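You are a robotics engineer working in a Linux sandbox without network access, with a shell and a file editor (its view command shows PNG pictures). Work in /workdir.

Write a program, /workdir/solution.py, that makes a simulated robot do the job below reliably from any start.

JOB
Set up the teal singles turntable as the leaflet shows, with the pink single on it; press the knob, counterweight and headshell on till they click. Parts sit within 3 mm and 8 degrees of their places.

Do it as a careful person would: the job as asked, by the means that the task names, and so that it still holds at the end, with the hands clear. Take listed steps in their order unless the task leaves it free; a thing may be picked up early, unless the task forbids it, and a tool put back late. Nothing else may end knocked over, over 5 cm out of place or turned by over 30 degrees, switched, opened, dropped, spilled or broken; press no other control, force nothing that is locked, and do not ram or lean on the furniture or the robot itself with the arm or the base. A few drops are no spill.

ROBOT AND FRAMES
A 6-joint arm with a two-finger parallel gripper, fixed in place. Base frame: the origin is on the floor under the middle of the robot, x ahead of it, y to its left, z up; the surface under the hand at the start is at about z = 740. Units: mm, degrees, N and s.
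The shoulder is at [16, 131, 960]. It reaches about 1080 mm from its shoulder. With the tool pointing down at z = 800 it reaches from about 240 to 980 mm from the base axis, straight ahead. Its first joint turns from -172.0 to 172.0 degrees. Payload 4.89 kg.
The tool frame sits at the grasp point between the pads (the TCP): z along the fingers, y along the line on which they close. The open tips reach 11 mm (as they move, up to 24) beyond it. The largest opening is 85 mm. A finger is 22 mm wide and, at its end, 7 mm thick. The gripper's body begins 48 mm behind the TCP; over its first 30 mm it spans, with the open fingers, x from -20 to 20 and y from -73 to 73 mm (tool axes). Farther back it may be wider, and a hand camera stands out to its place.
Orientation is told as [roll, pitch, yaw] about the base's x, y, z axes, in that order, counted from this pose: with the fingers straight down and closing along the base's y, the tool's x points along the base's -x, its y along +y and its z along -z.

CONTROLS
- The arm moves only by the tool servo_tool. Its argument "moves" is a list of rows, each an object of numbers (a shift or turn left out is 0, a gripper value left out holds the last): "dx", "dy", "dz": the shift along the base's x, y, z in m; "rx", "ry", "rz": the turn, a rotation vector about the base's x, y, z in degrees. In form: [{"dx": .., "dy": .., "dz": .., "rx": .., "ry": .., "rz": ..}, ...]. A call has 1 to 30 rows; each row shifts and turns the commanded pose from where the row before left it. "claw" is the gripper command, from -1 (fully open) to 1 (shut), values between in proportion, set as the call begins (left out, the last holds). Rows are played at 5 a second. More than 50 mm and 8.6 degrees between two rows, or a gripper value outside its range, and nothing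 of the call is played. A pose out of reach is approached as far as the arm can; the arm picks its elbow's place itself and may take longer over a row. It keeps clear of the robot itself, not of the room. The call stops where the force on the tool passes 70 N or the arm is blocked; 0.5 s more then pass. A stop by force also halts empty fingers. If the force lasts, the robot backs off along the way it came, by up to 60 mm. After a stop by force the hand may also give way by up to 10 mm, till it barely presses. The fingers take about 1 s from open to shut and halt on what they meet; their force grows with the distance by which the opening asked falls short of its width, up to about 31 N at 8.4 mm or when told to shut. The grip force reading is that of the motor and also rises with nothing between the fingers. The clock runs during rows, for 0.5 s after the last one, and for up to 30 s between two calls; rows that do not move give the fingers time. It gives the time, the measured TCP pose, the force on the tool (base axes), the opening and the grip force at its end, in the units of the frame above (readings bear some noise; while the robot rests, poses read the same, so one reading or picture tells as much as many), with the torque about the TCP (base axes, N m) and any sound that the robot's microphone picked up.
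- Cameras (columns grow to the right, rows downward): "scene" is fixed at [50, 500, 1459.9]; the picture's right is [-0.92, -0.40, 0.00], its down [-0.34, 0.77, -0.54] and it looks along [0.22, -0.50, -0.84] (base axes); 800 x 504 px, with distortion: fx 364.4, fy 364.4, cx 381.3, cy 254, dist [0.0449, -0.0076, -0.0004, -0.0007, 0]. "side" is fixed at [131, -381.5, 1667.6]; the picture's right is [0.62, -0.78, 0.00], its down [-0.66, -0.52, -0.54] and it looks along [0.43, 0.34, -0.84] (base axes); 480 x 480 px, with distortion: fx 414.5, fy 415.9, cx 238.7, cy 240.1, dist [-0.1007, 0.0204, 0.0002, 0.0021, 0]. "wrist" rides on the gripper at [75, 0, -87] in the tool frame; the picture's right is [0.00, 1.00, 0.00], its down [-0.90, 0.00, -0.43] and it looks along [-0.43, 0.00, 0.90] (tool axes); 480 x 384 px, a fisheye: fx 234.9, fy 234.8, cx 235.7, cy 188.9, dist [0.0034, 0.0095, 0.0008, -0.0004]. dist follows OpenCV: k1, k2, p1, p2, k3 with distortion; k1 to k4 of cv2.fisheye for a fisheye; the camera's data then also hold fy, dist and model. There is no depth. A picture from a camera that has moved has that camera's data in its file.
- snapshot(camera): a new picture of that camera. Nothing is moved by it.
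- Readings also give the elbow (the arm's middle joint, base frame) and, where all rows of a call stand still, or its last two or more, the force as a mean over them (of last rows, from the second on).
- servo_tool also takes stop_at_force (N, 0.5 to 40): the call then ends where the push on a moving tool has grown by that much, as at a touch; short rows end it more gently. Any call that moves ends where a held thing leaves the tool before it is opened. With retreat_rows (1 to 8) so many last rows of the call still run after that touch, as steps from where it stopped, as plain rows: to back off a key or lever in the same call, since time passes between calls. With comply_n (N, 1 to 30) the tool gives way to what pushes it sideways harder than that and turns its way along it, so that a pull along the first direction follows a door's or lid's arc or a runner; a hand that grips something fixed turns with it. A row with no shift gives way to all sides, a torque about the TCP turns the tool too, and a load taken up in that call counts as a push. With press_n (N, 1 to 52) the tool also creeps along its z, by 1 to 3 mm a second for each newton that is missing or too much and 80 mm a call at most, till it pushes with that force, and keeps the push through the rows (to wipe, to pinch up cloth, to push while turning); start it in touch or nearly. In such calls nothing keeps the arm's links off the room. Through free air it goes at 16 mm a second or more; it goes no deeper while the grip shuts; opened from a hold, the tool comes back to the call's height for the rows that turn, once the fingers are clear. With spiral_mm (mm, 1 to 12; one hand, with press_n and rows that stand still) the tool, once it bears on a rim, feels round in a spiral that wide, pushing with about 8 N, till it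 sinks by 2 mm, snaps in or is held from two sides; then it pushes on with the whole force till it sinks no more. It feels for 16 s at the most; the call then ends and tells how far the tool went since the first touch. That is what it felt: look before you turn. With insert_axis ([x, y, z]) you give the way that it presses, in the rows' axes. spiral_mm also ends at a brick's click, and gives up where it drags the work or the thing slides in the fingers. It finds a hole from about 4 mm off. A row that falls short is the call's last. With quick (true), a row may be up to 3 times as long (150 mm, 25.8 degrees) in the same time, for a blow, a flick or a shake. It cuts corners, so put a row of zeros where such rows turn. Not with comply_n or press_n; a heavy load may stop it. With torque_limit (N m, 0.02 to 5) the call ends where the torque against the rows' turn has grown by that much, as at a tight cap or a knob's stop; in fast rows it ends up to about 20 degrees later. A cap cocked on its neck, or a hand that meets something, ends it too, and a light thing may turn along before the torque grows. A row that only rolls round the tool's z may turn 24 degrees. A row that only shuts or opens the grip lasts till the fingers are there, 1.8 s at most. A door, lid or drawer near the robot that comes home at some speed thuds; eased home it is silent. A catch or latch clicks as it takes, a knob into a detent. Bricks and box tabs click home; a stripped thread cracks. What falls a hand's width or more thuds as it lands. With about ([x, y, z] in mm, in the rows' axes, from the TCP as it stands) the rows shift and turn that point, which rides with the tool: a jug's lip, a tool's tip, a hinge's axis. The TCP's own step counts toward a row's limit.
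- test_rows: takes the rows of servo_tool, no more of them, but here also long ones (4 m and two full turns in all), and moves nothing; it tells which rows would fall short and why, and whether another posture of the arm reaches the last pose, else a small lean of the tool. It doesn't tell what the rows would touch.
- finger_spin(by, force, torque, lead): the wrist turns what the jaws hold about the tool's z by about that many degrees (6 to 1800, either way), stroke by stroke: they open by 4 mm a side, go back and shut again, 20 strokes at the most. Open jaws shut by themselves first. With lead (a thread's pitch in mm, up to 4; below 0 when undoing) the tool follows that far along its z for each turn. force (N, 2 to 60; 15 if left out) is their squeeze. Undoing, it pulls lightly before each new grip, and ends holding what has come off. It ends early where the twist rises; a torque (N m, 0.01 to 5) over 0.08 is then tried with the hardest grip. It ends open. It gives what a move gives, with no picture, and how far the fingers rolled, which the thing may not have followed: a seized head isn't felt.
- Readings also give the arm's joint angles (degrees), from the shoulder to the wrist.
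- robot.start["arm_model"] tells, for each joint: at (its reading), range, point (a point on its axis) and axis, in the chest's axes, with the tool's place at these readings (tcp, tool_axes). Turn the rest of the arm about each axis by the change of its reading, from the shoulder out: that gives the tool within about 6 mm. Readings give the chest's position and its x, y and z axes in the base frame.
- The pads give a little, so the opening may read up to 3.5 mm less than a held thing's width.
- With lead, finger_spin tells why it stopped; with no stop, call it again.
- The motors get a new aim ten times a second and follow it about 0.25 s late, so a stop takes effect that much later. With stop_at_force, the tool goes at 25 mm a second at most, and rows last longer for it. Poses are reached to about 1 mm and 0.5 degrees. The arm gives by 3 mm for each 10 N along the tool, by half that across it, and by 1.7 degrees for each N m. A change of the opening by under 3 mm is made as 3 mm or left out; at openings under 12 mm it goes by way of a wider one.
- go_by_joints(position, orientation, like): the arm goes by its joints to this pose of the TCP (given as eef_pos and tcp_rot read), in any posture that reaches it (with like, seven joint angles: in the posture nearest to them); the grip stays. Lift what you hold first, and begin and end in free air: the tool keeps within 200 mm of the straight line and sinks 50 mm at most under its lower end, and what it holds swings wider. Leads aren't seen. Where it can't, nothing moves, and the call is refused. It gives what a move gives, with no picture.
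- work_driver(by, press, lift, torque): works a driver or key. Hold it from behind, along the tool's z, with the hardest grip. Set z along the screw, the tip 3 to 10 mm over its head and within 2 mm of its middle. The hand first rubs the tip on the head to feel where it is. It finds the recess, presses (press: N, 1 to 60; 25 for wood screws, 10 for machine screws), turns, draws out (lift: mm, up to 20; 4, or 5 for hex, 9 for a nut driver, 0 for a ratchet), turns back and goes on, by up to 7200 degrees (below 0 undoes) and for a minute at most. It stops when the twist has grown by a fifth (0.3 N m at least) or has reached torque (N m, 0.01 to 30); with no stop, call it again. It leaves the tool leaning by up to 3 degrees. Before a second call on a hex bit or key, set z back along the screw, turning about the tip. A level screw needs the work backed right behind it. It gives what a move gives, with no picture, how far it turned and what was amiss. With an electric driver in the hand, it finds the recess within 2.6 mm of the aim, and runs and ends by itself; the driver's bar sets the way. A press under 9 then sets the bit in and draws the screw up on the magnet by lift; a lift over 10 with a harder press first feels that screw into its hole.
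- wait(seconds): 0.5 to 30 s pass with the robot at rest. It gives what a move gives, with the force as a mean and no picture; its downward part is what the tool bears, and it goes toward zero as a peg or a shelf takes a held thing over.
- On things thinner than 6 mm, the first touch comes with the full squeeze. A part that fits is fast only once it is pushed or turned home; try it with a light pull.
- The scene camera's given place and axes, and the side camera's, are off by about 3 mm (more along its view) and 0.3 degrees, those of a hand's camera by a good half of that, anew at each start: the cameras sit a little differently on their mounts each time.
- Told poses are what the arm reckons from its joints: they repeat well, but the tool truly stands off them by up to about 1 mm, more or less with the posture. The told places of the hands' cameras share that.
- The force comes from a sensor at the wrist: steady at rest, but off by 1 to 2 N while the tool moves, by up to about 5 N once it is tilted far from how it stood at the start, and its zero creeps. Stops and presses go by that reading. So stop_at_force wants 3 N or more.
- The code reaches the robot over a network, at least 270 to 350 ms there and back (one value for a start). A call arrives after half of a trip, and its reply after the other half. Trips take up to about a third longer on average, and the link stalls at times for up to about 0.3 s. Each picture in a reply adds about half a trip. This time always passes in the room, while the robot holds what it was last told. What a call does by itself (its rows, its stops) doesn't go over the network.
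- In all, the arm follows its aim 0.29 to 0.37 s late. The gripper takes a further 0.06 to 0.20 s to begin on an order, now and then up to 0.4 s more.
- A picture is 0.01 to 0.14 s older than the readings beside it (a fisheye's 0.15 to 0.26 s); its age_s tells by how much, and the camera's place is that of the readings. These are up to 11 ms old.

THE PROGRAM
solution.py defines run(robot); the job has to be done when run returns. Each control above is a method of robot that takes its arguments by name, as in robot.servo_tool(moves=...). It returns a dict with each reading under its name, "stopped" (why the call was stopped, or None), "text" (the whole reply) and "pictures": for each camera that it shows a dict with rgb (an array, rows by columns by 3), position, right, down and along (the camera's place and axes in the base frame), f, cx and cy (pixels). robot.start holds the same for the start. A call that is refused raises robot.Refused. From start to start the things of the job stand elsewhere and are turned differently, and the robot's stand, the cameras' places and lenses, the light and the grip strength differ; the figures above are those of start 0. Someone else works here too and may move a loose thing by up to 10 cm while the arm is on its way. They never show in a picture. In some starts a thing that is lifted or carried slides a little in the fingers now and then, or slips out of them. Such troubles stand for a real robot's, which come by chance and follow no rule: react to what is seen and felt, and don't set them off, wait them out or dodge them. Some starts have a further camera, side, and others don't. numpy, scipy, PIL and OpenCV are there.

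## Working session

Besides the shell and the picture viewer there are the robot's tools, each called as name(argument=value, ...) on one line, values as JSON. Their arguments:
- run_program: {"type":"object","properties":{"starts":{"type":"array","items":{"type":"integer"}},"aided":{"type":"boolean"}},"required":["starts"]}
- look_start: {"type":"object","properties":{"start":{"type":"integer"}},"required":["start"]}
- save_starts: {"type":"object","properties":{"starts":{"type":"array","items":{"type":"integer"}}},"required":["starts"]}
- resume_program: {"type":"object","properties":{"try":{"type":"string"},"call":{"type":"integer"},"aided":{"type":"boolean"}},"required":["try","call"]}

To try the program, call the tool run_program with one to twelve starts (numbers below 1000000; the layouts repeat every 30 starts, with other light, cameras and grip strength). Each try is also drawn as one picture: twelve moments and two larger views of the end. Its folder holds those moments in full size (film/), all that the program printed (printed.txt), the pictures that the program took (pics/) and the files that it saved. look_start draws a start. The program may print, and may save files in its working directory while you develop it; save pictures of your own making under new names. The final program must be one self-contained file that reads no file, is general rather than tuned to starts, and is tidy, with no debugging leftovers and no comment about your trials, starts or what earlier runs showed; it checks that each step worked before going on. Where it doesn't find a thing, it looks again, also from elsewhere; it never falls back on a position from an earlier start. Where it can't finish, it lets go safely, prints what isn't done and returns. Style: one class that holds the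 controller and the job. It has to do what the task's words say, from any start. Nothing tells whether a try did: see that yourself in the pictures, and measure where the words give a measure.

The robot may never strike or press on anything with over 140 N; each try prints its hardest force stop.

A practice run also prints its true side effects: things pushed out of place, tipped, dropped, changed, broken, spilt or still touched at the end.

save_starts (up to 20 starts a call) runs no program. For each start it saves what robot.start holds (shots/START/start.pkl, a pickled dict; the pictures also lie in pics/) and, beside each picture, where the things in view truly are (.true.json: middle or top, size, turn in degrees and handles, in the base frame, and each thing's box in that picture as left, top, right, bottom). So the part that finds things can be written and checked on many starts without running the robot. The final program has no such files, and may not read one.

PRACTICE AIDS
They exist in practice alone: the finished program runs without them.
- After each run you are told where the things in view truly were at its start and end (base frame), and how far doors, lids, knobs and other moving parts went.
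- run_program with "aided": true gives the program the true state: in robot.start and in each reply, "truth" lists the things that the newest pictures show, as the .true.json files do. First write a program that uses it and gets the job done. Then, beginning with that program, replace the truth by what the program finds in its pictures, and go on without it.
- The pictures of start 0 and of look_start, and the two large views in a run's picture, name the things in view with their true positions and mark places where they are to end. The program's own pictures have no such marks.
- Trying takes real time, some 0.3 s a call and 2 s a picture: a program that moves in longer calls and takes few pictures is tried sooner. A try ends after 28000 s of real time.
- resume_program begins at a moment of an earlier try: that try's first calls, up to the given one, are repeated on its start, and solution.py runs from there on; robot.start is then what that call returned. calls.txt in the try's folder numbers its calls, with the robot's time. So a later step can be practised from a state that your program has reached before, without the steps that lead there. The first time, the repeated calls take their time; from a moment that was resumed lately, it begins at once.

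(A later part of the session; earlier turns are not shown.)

View /workdir/v/s.png

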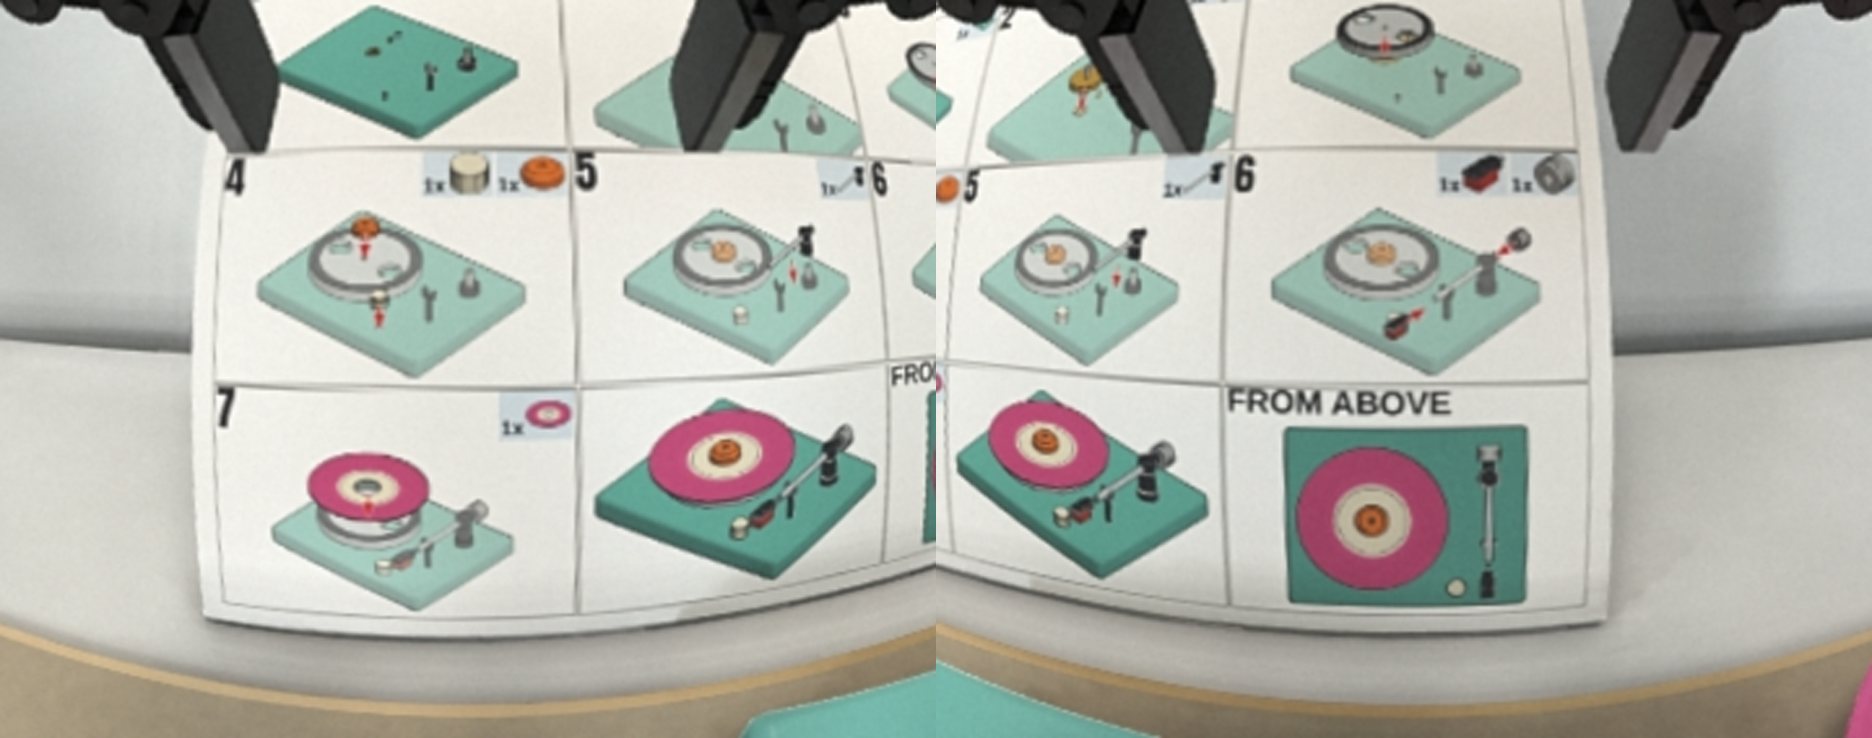

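```bash
cd /workdir && ls && wc -l src/* && cat src/a_geom.py src/b_models.py
```

```text
build.py
camlib.py
collect.py
crop.py
data.py
dev.py
full.py
lib0.py
meas.py
mont.py
pics
runs
rv.py
shots
solution.py
src
src_old
src_v1
start0
t1.py
t10.py
t11.py
t12.py
t13.py
t2.py
t3.py
t4.py
t5.py
t6.py
t7.py
t8.py
t9.py
tab.py
tones.pkl
up.py
v
x1.py
x2.py
  220 src/a_geom.py
  144 src/b_models.py
  424 src/c_vision.py
  276 src/d_plan.py
  412 src/e_job.py
 1476 total
"""Assembles the teal singles turntable from its loose parts, in the leaflet's order.

Every part has a small solid model. The models are fitted to the hand camera's pictures, grips are
planned against them, and each fit is made by feel and then checked by eye. Units: mm, degrees, N.
"""
from functools import lru_cache
from itertools import product
from types import SimpleNamespace

import cv2
import numpy as np
from scipy.spatial.transform import Rotation

X, Y, Z = np.eye(3)


# ---------------------------------------------------------------- poses (4 x 4 matrices)

def unit(v):
    v = np.asarray(v, float)
    return v / np.maximum(np.linalg.norm(v, axis=-1, keepdims=True), 1e-9)


def pose(rotation=np.eye(3), position=(0, 0, 0)):
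    T = np.eye(4)
    T[:3, :3], T[:3, 3] = rotation, position
    return T


def shift(*v):
    return pose(position=np.ravel(v))


def turn(axis, degrees):
    return pose(Rotation.from_rotvec(np.asarray(axis, float) * degrees, degrees=True).as_matrix())


def inverse(T):
    return pose(T[:3, :3].T, -T[:3, :3].T @ T[:3, 3])


def apply(T, points):
    return np.asarray(points, float) @ T[:3, :3].T + T[:3, 3]


def apply_each(poses, points):
    return points @ poses[:, :3, :3].transpose(0, 2, 1) + poses[:, None, :3, 3]


def rotation_vector(R):
    return Rotation.from_matrix(R).as_rotvec(degrees=True)


def angle_between(a, b):
    return float(np.degrees(np.arccos(np.clip(unit(a) @ unit(b), -1, 1))))


def heading(v):
    return float(np.degrees(np.arctan2(v[1], v[0])))


def wrap(degrees):
    return (degrees + 180) % 360 - 180


def swing(a, b):
    """The shortest turn that takes direction a to direction b."""
    axis = np.cross(a, b)
    if np.linalg.norm(axis) < 1e-8:
        axis = np.cross(a, X if abs(unit(a)[0]) < 0.9 else Y)
    return turn(unit(axis), angle_between(a, b))


def about(point, T):
    return shift(point) @ T @ shift(-np.asarray(point))


def blend(A, B, t):
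    R = turn(rotation_vector(B[:3, :3] @ A[:3, :3].T), t)[:3, :3] @ A[:3, :3]
    return pose(R, A[:3, 3] + t * (B[:3, 3] - A[:3, 3]))


def apart(A, B):
    """Distance and angle between two poses."""
    return (float(np.linalg.norm(A[:3, 3] - B[:3, 3])),
            float(np.linalg.norm(rotation_vector(A[:3, :3] @ B[:3, :3].T))))


# ---------------------------------------------------------------- solid models

ALONG_Y = turn(X, -90)


def rod(radius, low, high, at=(0, 0), tone=None, top=None, frame=np.eye(4), drawn=True):
    """A cylinder or cone along the z of frame; drawn tells whether its edges show in pictures."""
    return rimmed(SimpleNamespace(round=True, T=frame @ shift(*at, (low + high) / 2), tone=tone, drawn=drawn,
                                  half=np.array([radius, radius, (high - low) / 2]), top=top or radius))


def block(x, y, z, tone=None, frame=np.eye(4), drawn=True):
    span = np.array([x, y, z], float)
    return rimmed(SimpleNamespace(round=False, T=frame @ shift(span.mean(1)), tone=tone, drawn=drawn,
                                  half=(span[:, 1] - span[:, 0]) / 2))


def ring(radius, z, at=(0, 0), frame=np.eye(4)):
    """Points and tangents of a circular edge."""
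    a = np.linspace(0, 2 * np.pi, int(np.clip(radius * 3, 12, 72)), endpoint=False)
    points = np.c_[at[0] + radius * np.cos(a), at[1] + radius * np.sin(a), np.full_like(a, z)]
    return np.c_[apply(frame, points), np.c_[-np.sin(a), np.cos(a), 0 * a] @ frame[:3, :3].T]


def line(a, b):
    """Points and tangents of a straight edge."""
    a, b = np.array(a, float), np.array(b, float)
    n = int(np.clip(np.linalg.norm(b - a) / 2.5, 2, 24))
    t = (np.arange(n)[:, None] + 0.5) / n
    return np.c_[a + t * (b - a), np.tile(unit(b - a), (n, 1))]


def rimmed(s):
    """Adds its edges to a solid: points with tangents, and the points alone as its rim."""
    if s.round:
        edges = [ring(s.half[0], -s.half[2], frame=s.T), ring(s.top, s.half[2], frame=s.T)]
    else:
        corners = [np.array([x, y, z]) for x in (-1, 1) for y in (-1, 1) for z in (-1, 1)]
        edges = [line(apply(s.T, c * s.half), apply(s.T, (c + 2 * axis) * s.half))
                 for c in corners for axis in np.eye(3) if c @ axis < 0]
    s.edges = np.vstack(edges)
    s.rim = s.edges[:, :3] if s.round else np.vstack([s.edges[:, :3], apply(s.T, corners * s.half)])
    return s


def reframed(T, s, **changes):
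    return rimmed(SimpleNamespace(**{**vars(s), 'T': T @ s.T, **changes}))


def solid_skin(s, spacing):
    """Points on a solid's surface with their normals, about spacing apart."""
    def steps(half):
        n = max(1, int(round(2 * half / spacing)))
        return (np.arange(n) + 0.5) * 2 * half / n - half
    rows = []
    for k in ([2] if s.round else range(3)):
        i, j = (k + 1) % 3, (k + 2) % 3
        u, v = (g.ravel() for g in np.meshgrid(steps(s.half[i]), steps(s.half[j])))
        for side in (-1, 1):
            face = np.zeros((len(u), 6))
            face[:, i], face[:, j], face[:, k], face[:, 3 + k] = u, v, side * s.half[k], side
            rows.append(face[np.hypot(u, v) < (s.top if side > 0 else s.half[0])] if s.round else face)
    if s.round:
        for z in steps(s.half[2]):
            r = np.interp(z, [-s.half[2], s.half[2]], [s.half[0], s.top])
            a = steps(np.pi * r) / r
            rows.append(np.c_[r * np.cos(a), r * np.sin(a), 0 * a + z, np.cos(a), np.sin(a), 0 * a])
    rows = np.vstack(rows)
    return np.c_[apply(s.T, rows[:, :3]), rows[:, 3:] @ s.T[:3, :3].T]


def pack(placed):
    """Stacks (pose, solid) pairs for distance and sight tests."""
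    T = np.array([inverse(P @ s.T) for P, s in placed]).reshape(-1, 4, 4)
    return SimpleNamespace(R=T[:, :3, :3], t=T[:, :3, 3],
                           half=np.array([s.half for _, s in placed]).reshape(-1, 3),
                           core=np.array([min(s.half[0], s.top) if s.round else 0 for _, s in placed]),
                           round=np.array([s.round for _, s in placed], bool))


def local_points(solids, points):
    return np.asarray(points, float).reshape(-1, 3) @ solids.R.transpose(0, 2, 1) + solids.t[:, None]


def distances(solids, points):
    """Signed distances from each solid to each point."""
    x, y, z = np.abs(solids.R @ np.asarray(points, float).reshape(-1, 3).T + solids.t[..., None]).transpose(1, 0, 2)
    r = solids.round
    x[r], y[r] = np.sqrt(x[r] ** 2 + y[r] ** 2), -1e3
    x, y, z = (v - half[:, None] for v, half in zip((x, y, z), solids.half.T))
    return np.sqrt(x.clip(0) ** 2 + y.clip(0) ** 2 + z.clip(0) ** 2) + np.maximum(np.maximum(x, y), z).clip(None, 0)


def distance(solids, points):
    return distances(solids, points).min(0, initial=1e3)


def hidden(solids, points, eye, grow=-0.3):
    """Which points a solid hides from the eye."""
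    p = local_points(solids, points)
    d = local_points(solids, eye) - p + 1e-9
    half = solids.half[:, None] + grow
    a, b = (-half - p) / d, (half - p) / d
    enter, leave = np.minimum(a, b).max(2), np.maximum(a, b).min(2)
    dd, pd = (d[..., :2] ** 2).sum(2), (p[..., :2] * d[..., :2]).sum(2)
    root = pd ** 2 - dd * ((p[..., :2] ** 2).sum(2) - (solids.core[:, None] + grow) ** 2)
    width = np.sqrt(np.maximum(root, 0))
    r = solids.round[:, None]
    enter = np.where(r, np.maximum(enter, (-pd - width) / dd), enter)
    leave = np.where(r, np.minimum(leave, (-pd + width) / dd), leave)
    return ((enter < leave) & (leave > 0) & (enter < 1)).any(0)


def model(*solids, symmetric=False, heart=None, radius=None, telling=None):
    """A thing's solids with its edges, its outermost points, and its skin with the tone of each point.

    It is spotted by a blob of its telling tones around its heart; left out, these are its first solid's.
    """
    body = pack([(np.eye(4), s) for s in solids])
    hull = np.vstack([s.rim for s in solids])
    size = float(np.linalg.norm(np.ptp(hull, axis=0)))
    palette = list(dict.fromkeys(s.tone for s in solids if s.tone))
    skins = [(solid_skin(s, max(2.0, size / 45)), palette.index(s.tone)) for s in solids if s.tone]
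    skin, tones = np.vstack([k for k, _ in skins]), np.concatenate([[t] * len(k) for k, t in skins])
    outside = distance(body, skin[:, :3] + 0.02 * skin[:, 3:]) > 0
    bulk = [s for i, s in enumerate(solids) if distances(body, s.rim)[:i].max(1).min(initial=1) > 0.2]
    return SimpleNamespace(solids=solids, bulk=bulk, body=body, hull=hull, size=size, symmetric=symmetric, palette=palette,
                           edges=np.vstack([s.edges for s in solids if s.drawn]), skin=skin[outside],
                           tones=tones[outside], middle=(hull.min(0) + hull.max(0)) / 2,
                           telling=[palette.index(tone) for tone in telling or palette[:1]],
                           heart=solids[0].T[:3, 3] if heart is None else np.array(heart, float),
                           radius=radius or solids[0].half[0])


# ---------------------------------------------------------------- the things of the job

TABLE_Z, BOARD_Z, DECK_Z = 740.0, 750.0, 790.0
SPINDLE, WHEEL_PIN, KNOB_SHAFT, POST, REST = (-40, 0), (-40, 55), (58, -86), (95, 50), (95, -30)
TUBE_Z = 31.5
ON_TUBE = dict(at=(0, -TUBE_Z), frame=ALONG_Y)

FITTINGS = [rod(10, 0, 0.6, SPINDLE, 'gold'), rod(3.9, 0, 0.65, SPINDLE, 'black'), rod(2.25, 0, 8.6, (-40, 36.5), 'gold'),
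            rod(2.8, 0, 8.5, WHEEL_PIN), rod(2.9, 0, 9.2, KNOB_SHAFT),
            rod(12.8, 0, 11, POST, 'black'), rod(5, 11, 34, POST), rod(3.7, 0, 33, REST, 'black'),
            *[block(x, (-33, -27), z, 'black', drawn=False)
              for x, z in (((86, 104), (33, 37)), ((84, 89), (37, 48)), ((101, 106), (37, 48)))]]

MODELS = {
    'deck': model(*FITTINGS),
    'board': model(
        block((-170, 170), (-420, 420), (-10, 0), 'felt'),
        *[block(*span, 'wood', drawn=False) for span in (
            ((-105, -65), (335, 375), (0, 28)), ((-78, -58), (-329, -321), (0, 28)),
            ((-141, -136), (-214, -196), (0, 2.5)), ((-120, -115), (-214, -196), (0, 2.5)))],
        *[rod(*size, 'wood', drawn=False) for size in (
            (36, 0, 45, (62, -300)), (17.5, 45, 50, (62, -300)), (4, 0, 16, (-68, -245)))], heart=(0, 0, 0), radius=250),
    'base': model(block((-140, 140), (-110, 110), (-40, 0), 'teal'), *FITTINGS, heart=(0, 0, 0), radius=110),
    'hub': model(rod(24.7, 0, 9, tone='gold'), rod(3.4, 9, 30, tone='steel'), rod(3.4, 30, 32.5, top=1.5),
                 rod(3.9, -23.2, 0, tone='steel'), symmetric=True),
    'wheel': model(rod(15, 0.2, 9.8, tone='black'), rod(11.2, 0.15, 9.85, tone='gold'), rod(3.3, 0.1, 9.9),
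                   symmetric=True, radius=12, telling=['gold']),
    'platter': model(rod(75, 0, 16, tone='black'), rod(75.05, 0.5, 15, tone='steel', drawn=False),
                     rod(61.1, 15, 16.05, tone='steel'), rod(3.5, 15, 16.1, tone='black'),
                     rod(15.7, 15, 16.1, (43, 0)), rod(15.7, 15, 16.1, (-43, 0)), telling=['black', 'steel']),
    'adapter': model(rod(18.7, 0, 8, tone='orange'), rod(18.7, 8, 13.1, tone='orange', top=14),
                     rod(3.4, -0.05, 13.15), symmetric=True),
    'knob': model(rod(11, 0.1, 15.9, tone='cream'), rod(3.5, 0.05, 1, tone='shade'), symmetric=True),
    'tonearm': model(rod(10.5, 0, 39.7, tone='black'), rod(6, 10, 20, tone='black', **ON_TUBE),
                     rod(3.8, 20, 40.4, tone='steel', **ON_TUBE), rod(3.7, -104, -10, tone='steel', **ON_TUBE),
                     block((-5.2, 5.2), (-115.6, -104), (TUBE_Z - 5.2, TUBE_Z + 5.1), 'black')),
    'headshell': model(block((-7.9, 7.9), (-35.7, -8), (1, 3.9), 'black'),
                       block((-7.7, 7.7), (-33.3, -9.2), (-11.7, 1), 'red'),
                       block((-5.9, 5.9), (-8, 0), (-4.8, 4.6), 'black'),
                       block((-2.5, 2.5), (0, 7), (-2.3, 2.7), 'steel'),
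                       heart=(0, -18, -3), radius=11, telling=['black', 'red']),
    'weight': model(rod(12.8, -9, 9, tone='steel'), rod(5.7, -9.05, 9.05), symmetric=True),
    'single': model(rod(87.5, 0, 2, tone='pink'), rod(44.8, -0.05, 2.05, tone='cream'), rod(19, -0.1, 2.1),
                    symmetric=True, telling=['pink', 'cream']),
}
LEAFLET = block((0, 400), (-420, 420), (-20, 320), frame=shift(186, 0, -10) @ turn(Y, 29.5))
CLUTTER = block((-10, 400), (560, 1000), (-10, 140))
TABLE = block((150, 1500), (-1200, 1500), (TABLE_Z - 100, TABLE_Z))


# ---------------------------------------------------------------- the hand and the arm

DOWN = pose(np.diag([-1.0, 1, -1]))
HAND_CAMERA = shift(75.2, 0, -88.1) @ turn(Y, -25.5) @ turn(Z, 90)


def tip_reach(gap):
    """How far the finger tips stand beyond the TCP at an opening."""
    return float(np.sqrt(57.5 ** 2 - (gap / 2 - 5.7) ** 2) - 33)


def finger_solids(gap):
    tip, y = tip_reach(gap), gap / 2
    solids = []
    for side in (np.eye(4), turn(Z, 180)):
        solids += [block((-11, 11), (y, y + 7.5), (tip - 38, tip), frame=side),
                   block((-8, 8), (y + 7, y + 13), (tip - 38, tip - 14), frame=side),
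                   block((-14, 14), (y + 1, y + 15), (tip - 52, tip - 36), frame=side)]
        for width, a, b in ((12, (y + 12, tip - 47), (y + 25.5, tip - 52)),
                            (12, (y + 25.5, tip - 51), (56.5 + gap * 0.07, -63.5 - gap * 0.27)),
                            (19.5, (y + 7.5, tip - 44.5), (13.2, -77.5))):
            run = np.array([0, b[0] - a[0], b[1] - a[1]])
            solids.append(block((-width, width), (-6, 6), (-5, np.linalg.norm(run) + 5),
                                frame=side @ shift(0, *a) @ swing(Z, run)))
    return solids


PALM = [block((-32, 32), (-38, 38), (-100, -62)), rod(44, -190, -95), block((-62, -38), (-20, 20), (-135, -92)),
        block((-17, 17), (-17, 17), (-28, 2), frame=HAND_CAMERA), block((40, 80), (-8, 8), (-135, -100))]


@lru_cache(None)
def hand(gap):
    """The hand at an opening (whole mm): its solids, points all over it, and the outermost of these."""
    solids = finger_solids(gap)
    points = [s.rim for s in solids[:2] + solids[6:8]]
    points += [solid_skin(s, 5 if i % 6 == 0 else 9)[:, :3] for i, s in enumerate(solids)]
    points += [s.rim[::-3] for s in solids + PALM] + [solid_skin(s, 20)[:, :3] for s in PALM]
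    points = np.vstack(points)
    _, keep = np.unique(np.round(points / np.where(points[:, 2:] > -10, 2.5, 9)), axis=0, return_index=True)
    ways = np.array([(x, y, z) for x in (-3, -1, 1, 3) for y in (-3, -1, 1, 3) for z in (0.2, 2, 30)])
    return SimpleNamespace(solids=solids + PALM[:2], points=points[keep],
                           corners=points[np.unique((points @ ways.T).argmax(0))])


SHOULDER = np.array([60.0, 0, 960])
UPPER_ARM, FOREARM, SIDESTEP, WRIST, TOOL = 425.0, 392.0, 134.0, 100.0, 242.0
JOINT_RANGE = np.array([[-168, 168], [-93, 110], [3, 162], [-62, 269], [-165, 165], [-171, 171]])


def arm_pose(joints):
    """The tool's pose at six joint angles, and the centres of the wrist's housings."""
    q1, q2, q3, q4, q5, q6 = np.radians(joints)
    out, left = np.array([np.cos(q1), np.sin(q1), 0]), np.array([-np.sin(q1), np.cos(q1), 0])
    elbow = SHOULDER + UPPER_ARM * (np.sin(q2) * out + np.cos(q2) * Z)
    wrist = elbow + FOREARM * (np.sin(q2 + q3) * out + np.cos(q2 + q3) * Z)
    link = np.cos(q2 + q3 - q4) * out - np.sin(q2 + q3 - q4) * Z
    z = np.cos(q5) * left + np.sin(q5) * np.cross(left, link)
    x = -np.cos(q6) * link - np.sin(q6) * np.cross(z, link)
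    knuckle = wrist + SIDESTEP * left + WRIST * link
    housings = np.array([wrist, wrist + SIDESTEP / 2 * left, wrist + SIDESTEP * left, knuckle, knuckle - 20 * z])
    return pose(np.c_[x, np.cross(z, x), z], knuckle + TOOL * z), housings


def arm_joints(T, wrist=1, slack=0):
    """Joint angles for a tool pose with the wrist bent the usual way (1) or flipped (-1).

    None if the pose is out of reach, or more than slack degrees into the margin kept at the joints' ends.
    """
    x, z = T[:3, 0], T[:3, 2]
    knuckle = T[:3, 3] - TOOL * z - SHOULDER
    if np.hypot(*knuckle[:2]) < 260:
        return None
    q1 = np.arctan2(knuckle[1], knuckle[0]) - np.arcsin(SIDESTEP / np.hypot(*knuckle[:2]))
    out, left = np.array([np.cos(q1), np.sin(q1), 0]), np.array([-np.sin(q1), np.cos(q1), 0])
    link = wrist * unit(np.cross(z, left))
    ahead, up = (knuckle - WRIST * link) @ np.c_[out, Z]
    cosine = (ahead ** 2 + up ** 2 - UPPER_ARM ** 2 - FOREARM ** 2) / (2 * UPPER_ARM * FOREARM)
    if abs(cosine) > 1:
        return None
    q3 = np.arccos(cosine)
    q2 = np.arctan2(ahead, up) - np.arctan2(FOREARM * np.sin(q3), UPPER_ARM + FOREARM * cosine)
    joints = np.degrees([q1, q2, q3, q2 + q3 - np.arctan2(-link[2], link @ out),
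                         wrist * np.arccos(np.clip(z @ left, -1, 1)), np.arctan2(-x @ np.cross(z, link), -x @ link)])
    joints[3] = wrap(joints[3] - 100) + 100
    within = (joints >= JOINT_RANGE[:, 0] - slack).all() and (joints <= JOINT_RANGE[:, 1] + slack).all()
    return joints if within and abs(joints[4]) > 12 - slack else None


def tool_at(position, yaw=0.0, pitch=0.0):
    """The tool pointing down, leant away from its camera by pitch and then turned by yaw."""
    return shift(position) @ turn(Z, yaw) @ turn(Y, -pitch) @ DOWN
```

```bash
cd /workdir && cat src/c_vision.py
```

```text
# ---------------------------------------------------------------- pictures

# Lightness, warmth and tint of each surface against the table's colour: means, then spreads.
TONES = {
    'table': ((0.03, 0, 0), (0.16, 0.018, 0.015)),
    'felt': ((-0.33, 0.157, 0.005), (0.16, 0.025, 0.017)),
    'wood': ((-0.2, 0.25, 0.01), (0.27, 0.06, 0.025)),
    'cream': ((0.05, 0.075, -0.012), (0.18, 0.027, 0.017)),
    'steel': ((-0.05, 0, 0.003), (0.17, 0.05, 0.022)),
    'black': ((-1.1, 0, 0.005), (0.25, 0.045, 0.032)),
    'shade': ((-0.85, 0.12, 0), (0.25, 0.08, 0.04)),
    'gold': ((-0.45, 0.83, -0.24), (0.22, 0.2, 0.08)),
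    'orange': ((-0.45, 0.8, 0.13), (0.2, 0.15, 0.07)),
    'red': ((-0.95, 0.45, 0.58), (0.2, 0.15, 0.2)),
    'pink': ((-0.13, 0.04, 0.7), (0.16, 0.06, 0.15)),
    'teal': ((-0.22, -0.15, -0.33), (0.18, 0.05, 0.08)),
}
WIDE, NARROW = (10, 8, 6, 4, 3, 2, 2, 1.5), (4, 3, 2, 2, 1.5, 1.5)
AXES = [Z] + [(turn(Z, yaw) @ turn(Y, tilt))[:3, 2] for tilt, step in ((35, 60), (90, 30))
              for yaw in range(0, 6 * step, step)]
LEVEL = np.diag([0, 0, 1e4, 1e5, 1e5, 0])
TO_TONE = np.float32([[1 / 3, 1 / 3, 1 / 3], [0.5, 0.366, -0.866], [0.866, -1.366, 0.5]])


def table_colour(rgb):
    """The colour of the bright, plain surface that fills most of a picture taken from high above."""
    pixels = cv2.resize(rgb[10:220, 30:450], None, fx=0.25, fy=0.25, interpolation=cv2.INTER_AREA).reshape(-1, 3) + 1.0
    pixels = pixels[(pixels.max(1) < 252) & (pixels.max(1) < 1.3 * pixels.min(1))]
    return np.median(pixels[pixels.sum(1) >= np.percentile(pixels.sum(1), 60)], 0).astype(np.float32)


def felt_cast(view, board):
    """The factor on each colour by which the felt in a view differs from its known tone."""
    shape = MODELS['board']
    uv, shown = to_pixels(view, apply(board, shape.skin[shape.skin[:, 5] > 0.5, :3]))
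    miss = sample(view.colour, uv[shown]) - TONES['felt'][0]
    miss = np.median(miss[(np.abs(miss) < (0.4, 0.07, 0.07)).all(1)], 0) * (0, 1.1, 1.1)
    return np.exp(np.linalg.solve(TO_TONE, miss)).astype(np.float32)


def exposed(rgb, white):
    """The table's colour at this picture's exposure, judged by whatever table, felt or deck it shows."""
    colour = np.log(cv2.resize(rgb[10:300, 100:380], (56, 58), interpolation=cv2.INTER_AREA) / white + 0.05) @ TO_TONE.T
    levels = [np.zeros(1)]
    for name, lit in (('table', 0.05), ('felt', -0.33), ('teal', -0.23)):
        mean, spread = TONES[name]
        like = (np.abs(colour[..., 1:] - mean[1:]) < 2 * np.array(spread[1:])).all(-1)
        levels.append(colour[like & (colour[..., 0] > np.percentile(colour[..., 0], 90) - 0.7), 0] - lit)
    return white * np.float32(np.exp(np.median(np.concatenate(levels))))


def make_view(picture, mount, white, tool, gap):
    """Prepares a picture of the hand camera; mount is the correction to its told place."""
    rgb = picture['rgb'].astype(np.float32)
    rgb /= exposed(rgb, white)
    u, _, v = np.linalg.svd(np.array([picture['right'], picture['down'], picture['along']], float).T)
    told = pose(u @ v, picture['position'])
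    lab = cv2.GaussianBlur(cv2.cvtColor(np.clip(0.72 * rgb, 0, 1), cv2.COLOR_RGB2Lab), (0, 0), 0.6)
    lab *= np.float32([1, 1.5, 1.5])
    colour = np.log(cv2.GaussianBlur(rgb, (0, 0), 0.7) + 0.05) @ TO_TONE.T
    small = np.clip(cv2.resize(colour, None, fx=0.25, fy=0.25, interpolation=cv2.INTER_AREA) * (50, 200, 200) + 150, 0, 255)
    around = (cv2.medianBlur(small.round().astype(np.uint8), 35) - np.float32(150)) / np.float32([50, 200, 200])
    view = SimpleNamespace(told=told, T=told @ mount, dist=picture['dist'], size=np.array(rgb.shape[1::-1]),
                           focal=np.array([picture['f'], picture['fy']]), centre=np.array([picture['cx'], picture['cy']]),
                           across=cv2.Scharr(lab, -1, 1, 0) / 32, downward=cv2.Scharr(lab, -1, 0, 1) / 32,
                           colour=colour, around=cv2.resize(around, rgb.shape[1::-1]), likelihoods={},
                           hand=[(tool, s) for s in hand(round(gap)).solids])
    view.clear = 1 - cover(view, view.hand, 4).astype(np.float32)
    return view


def to_pixels(view, points):
    """Projects base-frame points into a fisheye view; also returns which of them it shows."""
    q = (np.asarray(points, float) - view.T[:3, 3]) @ view.T[:3, :3]
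    r = np.maximum(np.sqrt(q[..., 0] ** 2 + q[..., 1] ** 2), 1e-9)
    theta = np.arctan2(r, q[..., 2])
    t2, k = np.minimum(theta * theta, 2), view.dist
    scale = theta * (1 + t2 * (k[0] + t2 * (k[1] + t2 * (k[2] + t2 * k[3])))) / r
    u, v = (q[..., i] * scale * view.focal[i] + view.centre[i] for i in (0, 1))
    return np.stack([u, v], -1), (theta < 1.08) & (u > 4) & (v > 4) & (u < view.size[0] - 5) & (v < view.size[1] - 5)


def sample(image, uv):
    """An image's values at pixel places of any shape."""
    n = uv.size // 2
    places = np.zeros(((n // 256 + 1) * 256, 2), np.float32)
    places[:n] = uv.reshape(-1, 2)
    values = cv2.remap(image, places.reshape(-1, 256, 2), None, cv2.INTER_LINEAR, borderMode=cv2.BORDER_REPLICATE)
    return values.reshape(len(places), -1)[:n].reshape(uv.shape[:-1] + image.shape[2:])


def cover(view, placed, grow):
    """The pixels that (pose, solid) pairs cover, widened by grow."""
    mask = np.zeros(view.size[::-1], np.uint8)
    for T, solid in placed:
        uv = to_pixels(view, apply(T, solid.rim))[0]
        cv2.fillConvexPoly(mask, cv2.convexHull(uv.round().astype(np.int32)), 1)
    return cv2.dilate(mask, np.ones((2 * grow + 1,) * 2, np.uint8)) > 0


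def likelihood(view, tone):
    """How well each pixel's colour suits a tone; the tone None is the colour of its wider surroundings."""
    if tone not in view.likelihoods:
        mean, spread = TONES[tone] if tone else (view.around, (0.16, 0.022, 0.018))
        miss = (view.colour - np.float32(mean)) / np.float32(spread)
        miss[..., 0] = np.maximum(miss[..., 0], -0.45 * miss[..., 0])
        misfit = cv2.transform(miss ** 2, np.ones((1, 3)))
        view.likelihoods[tone] = -4.5 * np.log1p(misfit / 6) - np.float32(np.log(np.prod(spread)))
    return view.likelihoods[tone]


def scene_for(name, view, where, held=False):
    """A view set up for seeking one thing among the known others: what hides it, and the odds of its tones."""
    shape = MODELS[name]
    others = [(T, s) for other, T in where.items() if other != name for s in MODELS[other].solids]
    bare = np.ones(view.size[::-1], np.uint8)
    if 'board' in where and name != 'board':
        corners = apply(where['board'], [(-164, -414, 0), (164, -414, 0), (164, 414, 0), (-164, 414, 0)])
        edge = np.vstack([line(corners[i - 1], corners[i])[:, :3] for i in range(4)])
        cv2.fillPoly(bare, [to_pixels(view, edge)[0].round().astype(np.int32)], 0)
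    ground = np.where(bare > 0, likelihood(view, 'table'), np.float32(0)).clip(2)
    if shape.radius < 50:
        ground = np.maximum(ground, likelihood(view, None))
    for tone in {s.tone for _, s in others} - {None}:
        mask = cover(view, [(T, s) for T, s in others if s.tone == tone or (tone, s.tone) == ('wood', 'felt')], 2)
        if mask.any():
            ground = np.where(mask, np.maximum(ground, likelihood(view, tone)), ground)
    clear = np.ones_like(view.clear) if held else view.clear
    own = np.stack([likelihood(view, tone) for tone in shape.palette])
    least = np.float32([[[-2 - np.log(np.prod(TONES[tone][1]))]] for tone in shape.palette])
    odds = np.clip((own - ground) / 2.5, np.clip((own - least) / 2 - 0.25, -1, -0.25), 1)
    odds = np.maximum(odds - (own.max(0) - own) / 3, -1) * clear
    return SimpleNamespace(**{**vars(view), 'clear': clear}, odds=odds, blockers=pack(others + view.hand * held))


# ---------------------------------------------------------------- fitting models to pictures

def outline(shape, T, view):
    """The edge points of a thing at T that a view shows: places, pixels and normals in the picture."""
    eye = apply(inverse(T), view.T[:3, 3])
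    rows = [shape.edges]
    for s in shape.solids:
        if s.round and s.drawn and s.half[2] > 1.4:
            e = (eye - s.T[:3, 3]) @ s.T[:3, :3]
            slope = (s.top - s.half[0]) / (2 * s.half[2])
            cosine = ((s.top + s.half[0]) / 2 + slope * e[2]) / max(np.hypot(e[0], e[1]), 1e-6)
            for side in (-1, 1) if abs(cosine) < 1 else ():
                a = np.arctan2(e[1], e[0]) + side * np.arccos(cosine)
                out = np.array([np.cos(a), np.sin(a), 0])
                rows.append(line(*apply(s.T, [out * s.half[0] - s.half[2] * Z, out * s.top + s.half[2] * Z])))
    rows = np.vstack(rows)
    rows = rows[~hidden(shape.body, rows[:, :3], eye)]
    points = apply(T, rows[:, :3])
    uv, shown = to_pixels(view, points)
    tangent = to_pixels(view, points + 0.2 * rows[:, 3:] @ T[:3, :3].T)[0] - uv
    shown &= (sample(view.clear, uv) > 0.99) & ~hidden(view.blockers, points + 1.5 * unit(view.T[:3, 3] - points),
                                                       view.T[:3, 3], 0)
    return points[shown], uv[shown], unit(tangent[shown]) @ np.array([[0, 1], [-1, 0]])


def find_edges(view, uv, normal, reach):
    """Searches along each normal for a colour edge; returns its offset in pixels and its strength."""
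    step = 0.5 if reach < 4 else 1.0
    offsets = np.arange(-reach - step, reach + 1.5 * step, step)
    places = uv[:, None] + offsets[None, :, None] * normal[:, None]
    dx, dy, nx, ny = sample(view.across, places), sample(view.downward, places), normal[:, None, :1], normal[:, None, 1:]
    square, along = np.linalg.norm(dx * nx + dy * ny, axis=2), np.linalg.norm(dx * ny - dy * nx, axis=2)
    inner = square[:, 1:-1]
    strength = np.maximum(inner - 0.7 * along[:, 1:-1] - 0.5, 0) * ((inner >= square[:, :-2]) & (inner >= square[:, 2:]))
    strength = strength / (strength + 2.5)
    best = np.argmax(strength * np.exp(-(offsets[1:-1] / reach) ** 2), 1)
    i = np.arange(len(uv))
    a, b, c = square[i, best], square[i, best + 1], square[i, best + 2]
    return offsets[best + 1] + step * np.clip(0.5 * (a - c) / np.minimum(a - 2 * b + c, -1e-6), -1, 1), strength[i, best]


def edge_equations(shape, T, view, reach, pivot):
    """How each edge's offset answers to a shift of the thing and a turn about pivot; offsets; weights."""
    points, uv, normal = outline(shape, T, view)
    offset, strength = find_edges(view, uv, normal, reach)
    pull = ((to_pixels(view, points[:, None] + 0.1 * np.eye(3))[0] - uv[:, None]) * normal[:, None]).sum(2) / 0.1
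    weight = strength / (1 + (offset / (0.3 * reach)) ** 2)
    return np.c_[pull, np.radians(np.cross(points - pivot, pull))], offset, weight


def moved(T, step, pivot):
    return shift(step[:3]) @ about(pivot, turn(step[3:], 1)) @ T


def fit(shape, T, views, reaches=NARROW, prior=None):
    """Refines a thing's pose on its edges. prior is (pose, 6 x 6 stiffness of shift and turn)."""
    for reach in reaches:
        pivot = apply(T, shape.middle)
        H, g = np.diag([0.3] * 3 + [0.03] * 3), np.zeros(6)
        for view in views:
            J, offset, weight = edge_equations(shape, T, view, reach, pivot)
            H, g = H + (J.T * weight) @ J, g + (J.T * weight) @ offset
        if prior is not None:
            P, stiffness = prior
            H = H + stiffness
            g = g + stiffness @ np.r_[apply(P, shape.middle) - pivot, rotation_vector(P[:3, :3] @ T[:3, :3].T)]
        T = moved(T, np.linalg.solve(H, g), pivot)
    return T


def edge_marks(shape, T, view):
    """For each edge point in sight, how well the picture has an edge just there."""
    offset, strength = find_edges(view, *outline(shape, T, view)[1:], 2)
    return strength * np.exp(-(offset / 0.9) ** 2)


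def support(shape, T, view):
    """How far a view bears a pose out: the share of the thing in sight, and how well tones and edges agree."""
    points, eye = apply(T, shape.skin[:, :3]), view.T[:3, 3]
    towards = unit(eye - points)
    facing = (towards * (shape.skin[:, 3:] @ T[:3, :3].T)).sum(1).clip(0)
    facing *= ~hidden(shape.body, shape.skin[:, :3], apply(inverse(T), eye))
    uv, shown = to_pixels(view, points)
    shown &= (facing > 0) & (sample(view.clear, uv) > 0.99)
    shown[shown] = ~hidden(view.blockers, (points + 1.5 * towards)[shown], eye, 0)
    u, v = uv[shown].round().astype(int).T
    area = facing[shown].sum()
    tones = facing[shown] @ view.odds[shape.tones[shown], v, u]
    edges = edge_marks(shape, T, view)
    return SimpleNamespace(share=area / max(facing.sum(), 1), tones=tones / max(area, 1), edges=edges.sum() / (len(edges) + 1),
                           score=2 * (tones - 0.15 * area) / len(points) + 3 * (edges - 0.2).sum() / (len(shape.edges) + 20))


def tone_scores(shape, poses, views, count=220):
    """A quick score by tones alone, for many poses at once."""
    pick = np.random.default_rng(0).permutation(len(shape.skin))[:count]
    turned = poses[:, :3, :3].transpose(0, 2, 1)
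    points, normals = shape.skin[pick, :3] @ turned + poses[:, None, :3, 3], shape.skin[pick, 3:] @ turned
    total = np.zeros(len(poses))
    for view in views:
        facing = (normals @ unit(view.T[:3, 3] - points[:, 0])[..., None])[..., 0].clip(0)
        uv, shown = to_pixels(view, points)
        uv = (uv * shown[..., None] + 0.5).astype(int)
        total += (view.odds[shape.tones[pick], uv[..., 1], uv[..., 0]] * facing * shown).sum(1)
    lowest = points[..., 2].min(1)
    afloat = np.abs(lowest[:, None] - (TABLE_Z, BOARD_Z + 1, DECK_Z + 4)).min(1)
    return 4 * total / len(pick) - len(views) * (0.04 * (afloat - 2).clip(0, 6) + 0.1 * (TABLE_Z - 1 - lowest).clip(0))


def climb(shape, poses, views, free, rounds=8, tries=24):
    """Improves each pose by random steps that shrink; free weighs the three shifts and the three turns."""
    rng = np.random.default_rng(1)
    arms = np.sqrt((np.cross((shape.hull - shape.heart)[:, None], np.eye(3)) ** 2).sum(2).mean(0))
    scale = (2.5 + shape.radius / 10) * np.r_[1, 1, 1, np.degrees(1.3 / arms)] * free
    for k in range(rounds):
        steps = rng.normal(size=(len(poses) * tries, 6)) * scale * 0.8 ** k * (rng.random((len(poses) * tries, 6)) < 0.5)
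        steps[::tries] = 0
        trials = np.repeat(poses, tries, 0)
        turned = trials[:, :3, :3] @ Rotation.from_rotvec(steps[:, 3:], degrees=True).as_matrix()
        trials[:, :3, 3] += steps[:, :3] + (trials[:, :3, :3] - turned) @ shape.heart
        trials[:, :3, :3] = turned
        scores = tone_scores(shape, trials, views).reshape(-1, tries)
        poses = trials[scores.argmax(1) + tries * np.arange(len(poses))]
    return poses, scores.max(1)


def lying(shape, poses, floor):
    """The poses moved up or down to touch a level floor."""
    poses = poses.copy()
    poses[:, 2, 3] = floor - (poses[:, 2, :3] @ shape.hull.T).min(1)
    return poses


def settled(shape, T, solids):
    """The pose lowered from a little above until the thing meets the table or one of the solids."""
    T = shift(0, 0, 12) @ T
    for _ in range(5):
        points = apply(T, shape.hull[::3])
        T = shift(0, 0, -min(distance(solids, points).min(), points[:, 2].min() - TABLE_Z)) @ T
    return T


def differ(shape, A, B):
    """How far two poses of a thing are apart, in mm and degrees, its symmetry aside."""
    gap = float(np.linalg.norm(apply(A, shape.heart) - apply(B, shape.heart)))
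    return gap, angle_between(A[:3, 2], B[:3, 2]) if shape.symmetric else apart(A, B)[1]


def distinct(shape, poses, scores, count):
    kept = []
    for T in poses[np.argsort(-scores)[:150]]:
        if len(kept) < count and all(max(np.divide(differ(shape, T, other), (12, 20))) > 1 for other in kept):
            kept.append(T)
    return np.array(kept)


def spots(shape, views, centre, half, heights, count):
    """The places in a region that look most like a thing in all views."""
    xs, ys = (np.arange(c - h, c + h, max(3, shape.radius / 6)) for c, h in zip(centre, half))
    grid = np.stack(np.meshgrid(xs, ys, heights), -1).reshape(-1, 3)
    total, seen = np.zeros(len(grid)), np.full(len(grid), 1.0)
    for view in views:
        scale = min(0.5, 1.2 * max(view.T[2, 3] - heights[0], 80) / view.focal[0] * 4 / shape.radius)
        blur = 0.55 * scale * shape.radius * view.focal[0] / (1.2 * max(view.T[2, 3] - heights[0], 80))
        small = cv2.resize(view.odds[shape.telling].max(0).clip(0), None, fx=scale, fy=scale, interpolation=cv2.INTER_AREA)
        uv, shown = to_pixels(view, grid)
        blob = cv2.GaussianBlur(small, (0, 0), blur) - 0.8 * cv2.GaussianBlur(small, (0, 0), 3 * blur)
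        shown = shown * sample(view.clear, uv)
        total += shown * sample(blob, (uv + 0.5) * scale - 0.5)
        seen += shown
    merit, found = total / seen, []
    for _ in range(count):
        found.append(grid[merit.argmax()])
        merit[np.linalg.norm((grid - found[-1])[:, :2], axis=1) < 2.2 * shape.radius] = -9
    return found


@lru_cache(None)
def attitudes(name):
    """The ways a thing may lie, as poses with its heart at the origin."""
    shape, long = MODELS[name], name == 'tonearm'
    rolls = range(0, 181, 30) if shape.symmetric else range(0, 360, 45)
    leans = np.array([turn(X, pitch) @ turn(Y, roll) @ shift(-shape.heart) for roll in (rolls if shape.radius < 50 else [0])
                      for pitch in ((-12, -5, 0, 6, 13, 19) if long else [0])])
    return np.vstack([turn(Z, yaw) @ leans for yaw in range(0, 360, 6 if long else 15)])


def twins(name):
    """Turns of a thing after which it may look much the same."""
    shape = MODELS[name]
    if name == 'tonearm':
        return [about(TUBE_Z * Z, turn(Y, roll)) for roll in range(30, 360, 30)]
    axes = [Z] if name == 'base' else [] if shape.radius > 50 else [X] if shape.symmetric else [X, Y, Z]
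    return [about(shape.heart, turn(axis, 180)) for axis in axes]


def steadied(shape, found, near, views):
    """Prefers lying flat, or on the side, to a slight lean that the views don't insist on."""
    axis = found.T[:3, 2]
    upright = abs(axis[2]) > 0.7
    steady = Z * np.sign(axis[2]) if upright else unit(axis * (1, 1, 0))
    if angle_between(axis, steady) > 12 or not (upright or shape.symmetric):
        return found
    T = about(apply(found.T, shape.middle), swing(axis, steady)) @ found.T
    locked = np.eye(3)[:2] if upright else np.cross(Z, steady)[None]
    stiffness = np.zeros((6, 6))
    stiffness[3:, 3:] = 1e4 * locked.T @ locked
    flat = judged(shape, fit(shape, T, near, prior=(T, stiffness)), views)
    return flat if flat.score > found.score - 0.1 * abs(found.score) else found


def seek(name, views, places):
    """The best pose of a thing near each of the places, with its support; the best of them comes first."""
    shape, level = MODELS[name], name == 'base'
    small = shape.radius < 50

    def polished(T, reaches=NARROW):
        return judged(shape, fit(shape, T, near, reaches, (T, LEVEL) if level else None), views)

    results = []
    for place in places:
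        near = [view for view in views if to_pixels(view, place)[1]] or views
        poses = shift(place) @ attitudes(name)
        poses = np.vstack([poses] + [lying(shape, poses, floor) for floor in (TABLE_Z, BOARD_Z, DECK_Z)
                                     if small and -5 < place[2] - floor < 40])
        poses = distinct(shape, poses, tone_scores(shape, poses, near, 110), 6 if shape.symmetric else 14)
        poses, scores = climb(shape, poses, near, (1, 1, not level, small, small, 1))
        if results and scores.max() < 0.1 * len(near):
            continue
        starts = list(distinct(shape, poses, scores, 2 if shape.symmetric or not small else 5))
        if small and shape.symmetric:
            middle = shift(apply(starts[0], shape.middle))
            starts += [settled(shape, middle @ swing(Z, axis) @ shift(-shape.middle), near[0].blockers) for axis in AXES]
        rough = sorted((polished(T, (5, 4, 3) if small else WIDE) for T in starts), key=lambda f: -f.score)[:3]
        best = max((polished(f.T) for f in rough), key=lambda f: f.score)
        for _ in range(2):
            best = max([polished(best.T @ twin) for twin in twins(name)] + [polished(best.T)], key=lambda f: f.score)
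        results.append(steadied(shape, best, near, views))
    return sorted(results, key=lambda f: -f.score)


def judged(shape, T, views):
    marks = [support(shape, T, view) for view in views]
    share = sum(m.share for m in marks) + 0.2
    return SimpleNamespace(T=T, marks=marks, score=sum(m.score for m in marks),
                           tones=sum(m.share * m.tones for m in marks) / share,
                           edges=sum(m.share * m.edges for m in marks) / share)


def find_board(view):
    """The pose of the felt board in a view from high above, with its support."""
    view = scene_for('board', view, {})
    felt = view.odds[0].clip(0) - (likelihood(view, 'table') > 6) * view.clear
    cell, best = 5, (-np.inf, None)
    grid = np.stack(np.meshgrid(np.arange(-90, 91), np.arange(-160, 161), [0]), -1)[:, :, 0] * cell
    for yaw in range(-20, 21, 4):
        frame = shift(760, 0, BOARD_Z) @ turn(Z, yaw)
        uv, shown = to_pixels(view, apply(frame, grid))
        merit = cv2.blur(sample(felt, uv) * shown, (340 // cell + 1, 840 // cell + 1), borderType=cv2.BORDER_CONSTANT)
        best = max(best, (merit.max(), frame @ shift(grid.reshape(-1, 3)[merit.argmax()])), key=lambda b: b[0])
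    return judged(MODELS['board'], fit(MODELS['board'], best[1], [view], WIDE, (best[1], LEVEL)), [view])


def calibrate(things, mount):
    """The hand camera's mount that best suits several level things, each (shape, pose, views), and their poses."""
    poses, n = [T for _, T, _ in things], 6 * len(things)
    firmness = np.diag([0.3] * 3 + [3] * 3)
    for reach in (5, 4, 3, 2, 2, 1.5, 1.5):
        H, g = np.eye(n + 6) * 0.01, np.zeros(n + 6)
        H[n:, n:] += firmness
        g[n:] = -firmness @ np.r_[mount[:3, 3], rotation_vector(mount[:3, :3])]
        for k, (shape, start, views) in enumerate(things):
            pivot, own = apply(poses[k], shape.middle), np.arange(6 * k, 6 * k + 6)
            H[np.ix_(own, own)] += np.diag([0, 0, 10, 1e4, 1e4, 0])
            g[own[2]] += 10 * (start[2, 3] - poses[k][2, 3])
            for view in views:
                view.T = view.told @ mount
                J, offset, weight = edge_equations(shape, poses[k], view, reach, pivot)
                lever = np.radians(np.cross(pivot - view.T[:3, 3], J[:, :3]))
                J = np.c_[J, -J[:, :3] @ view.T[:3, :3], -(J[:, 3:] + lever) @ view.T[:3, :3]]
                both = np.r_[own, n:n + 6]
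                H[np.ix_(both, both)] += (J.T * weight) @ J
                g[both] += (J.T * weight) @ offset
        steps = np.linalg.solve(H, g).reshape(-1, 6)
        poses = [moved(T, step, apply(T, thing[0].middle)) for T, step, thing in zip(poses, steps, things)]
        mount = mount @ moved(np.eye(4), steps[-1], np.zeros(3))
    return mount, poses
```

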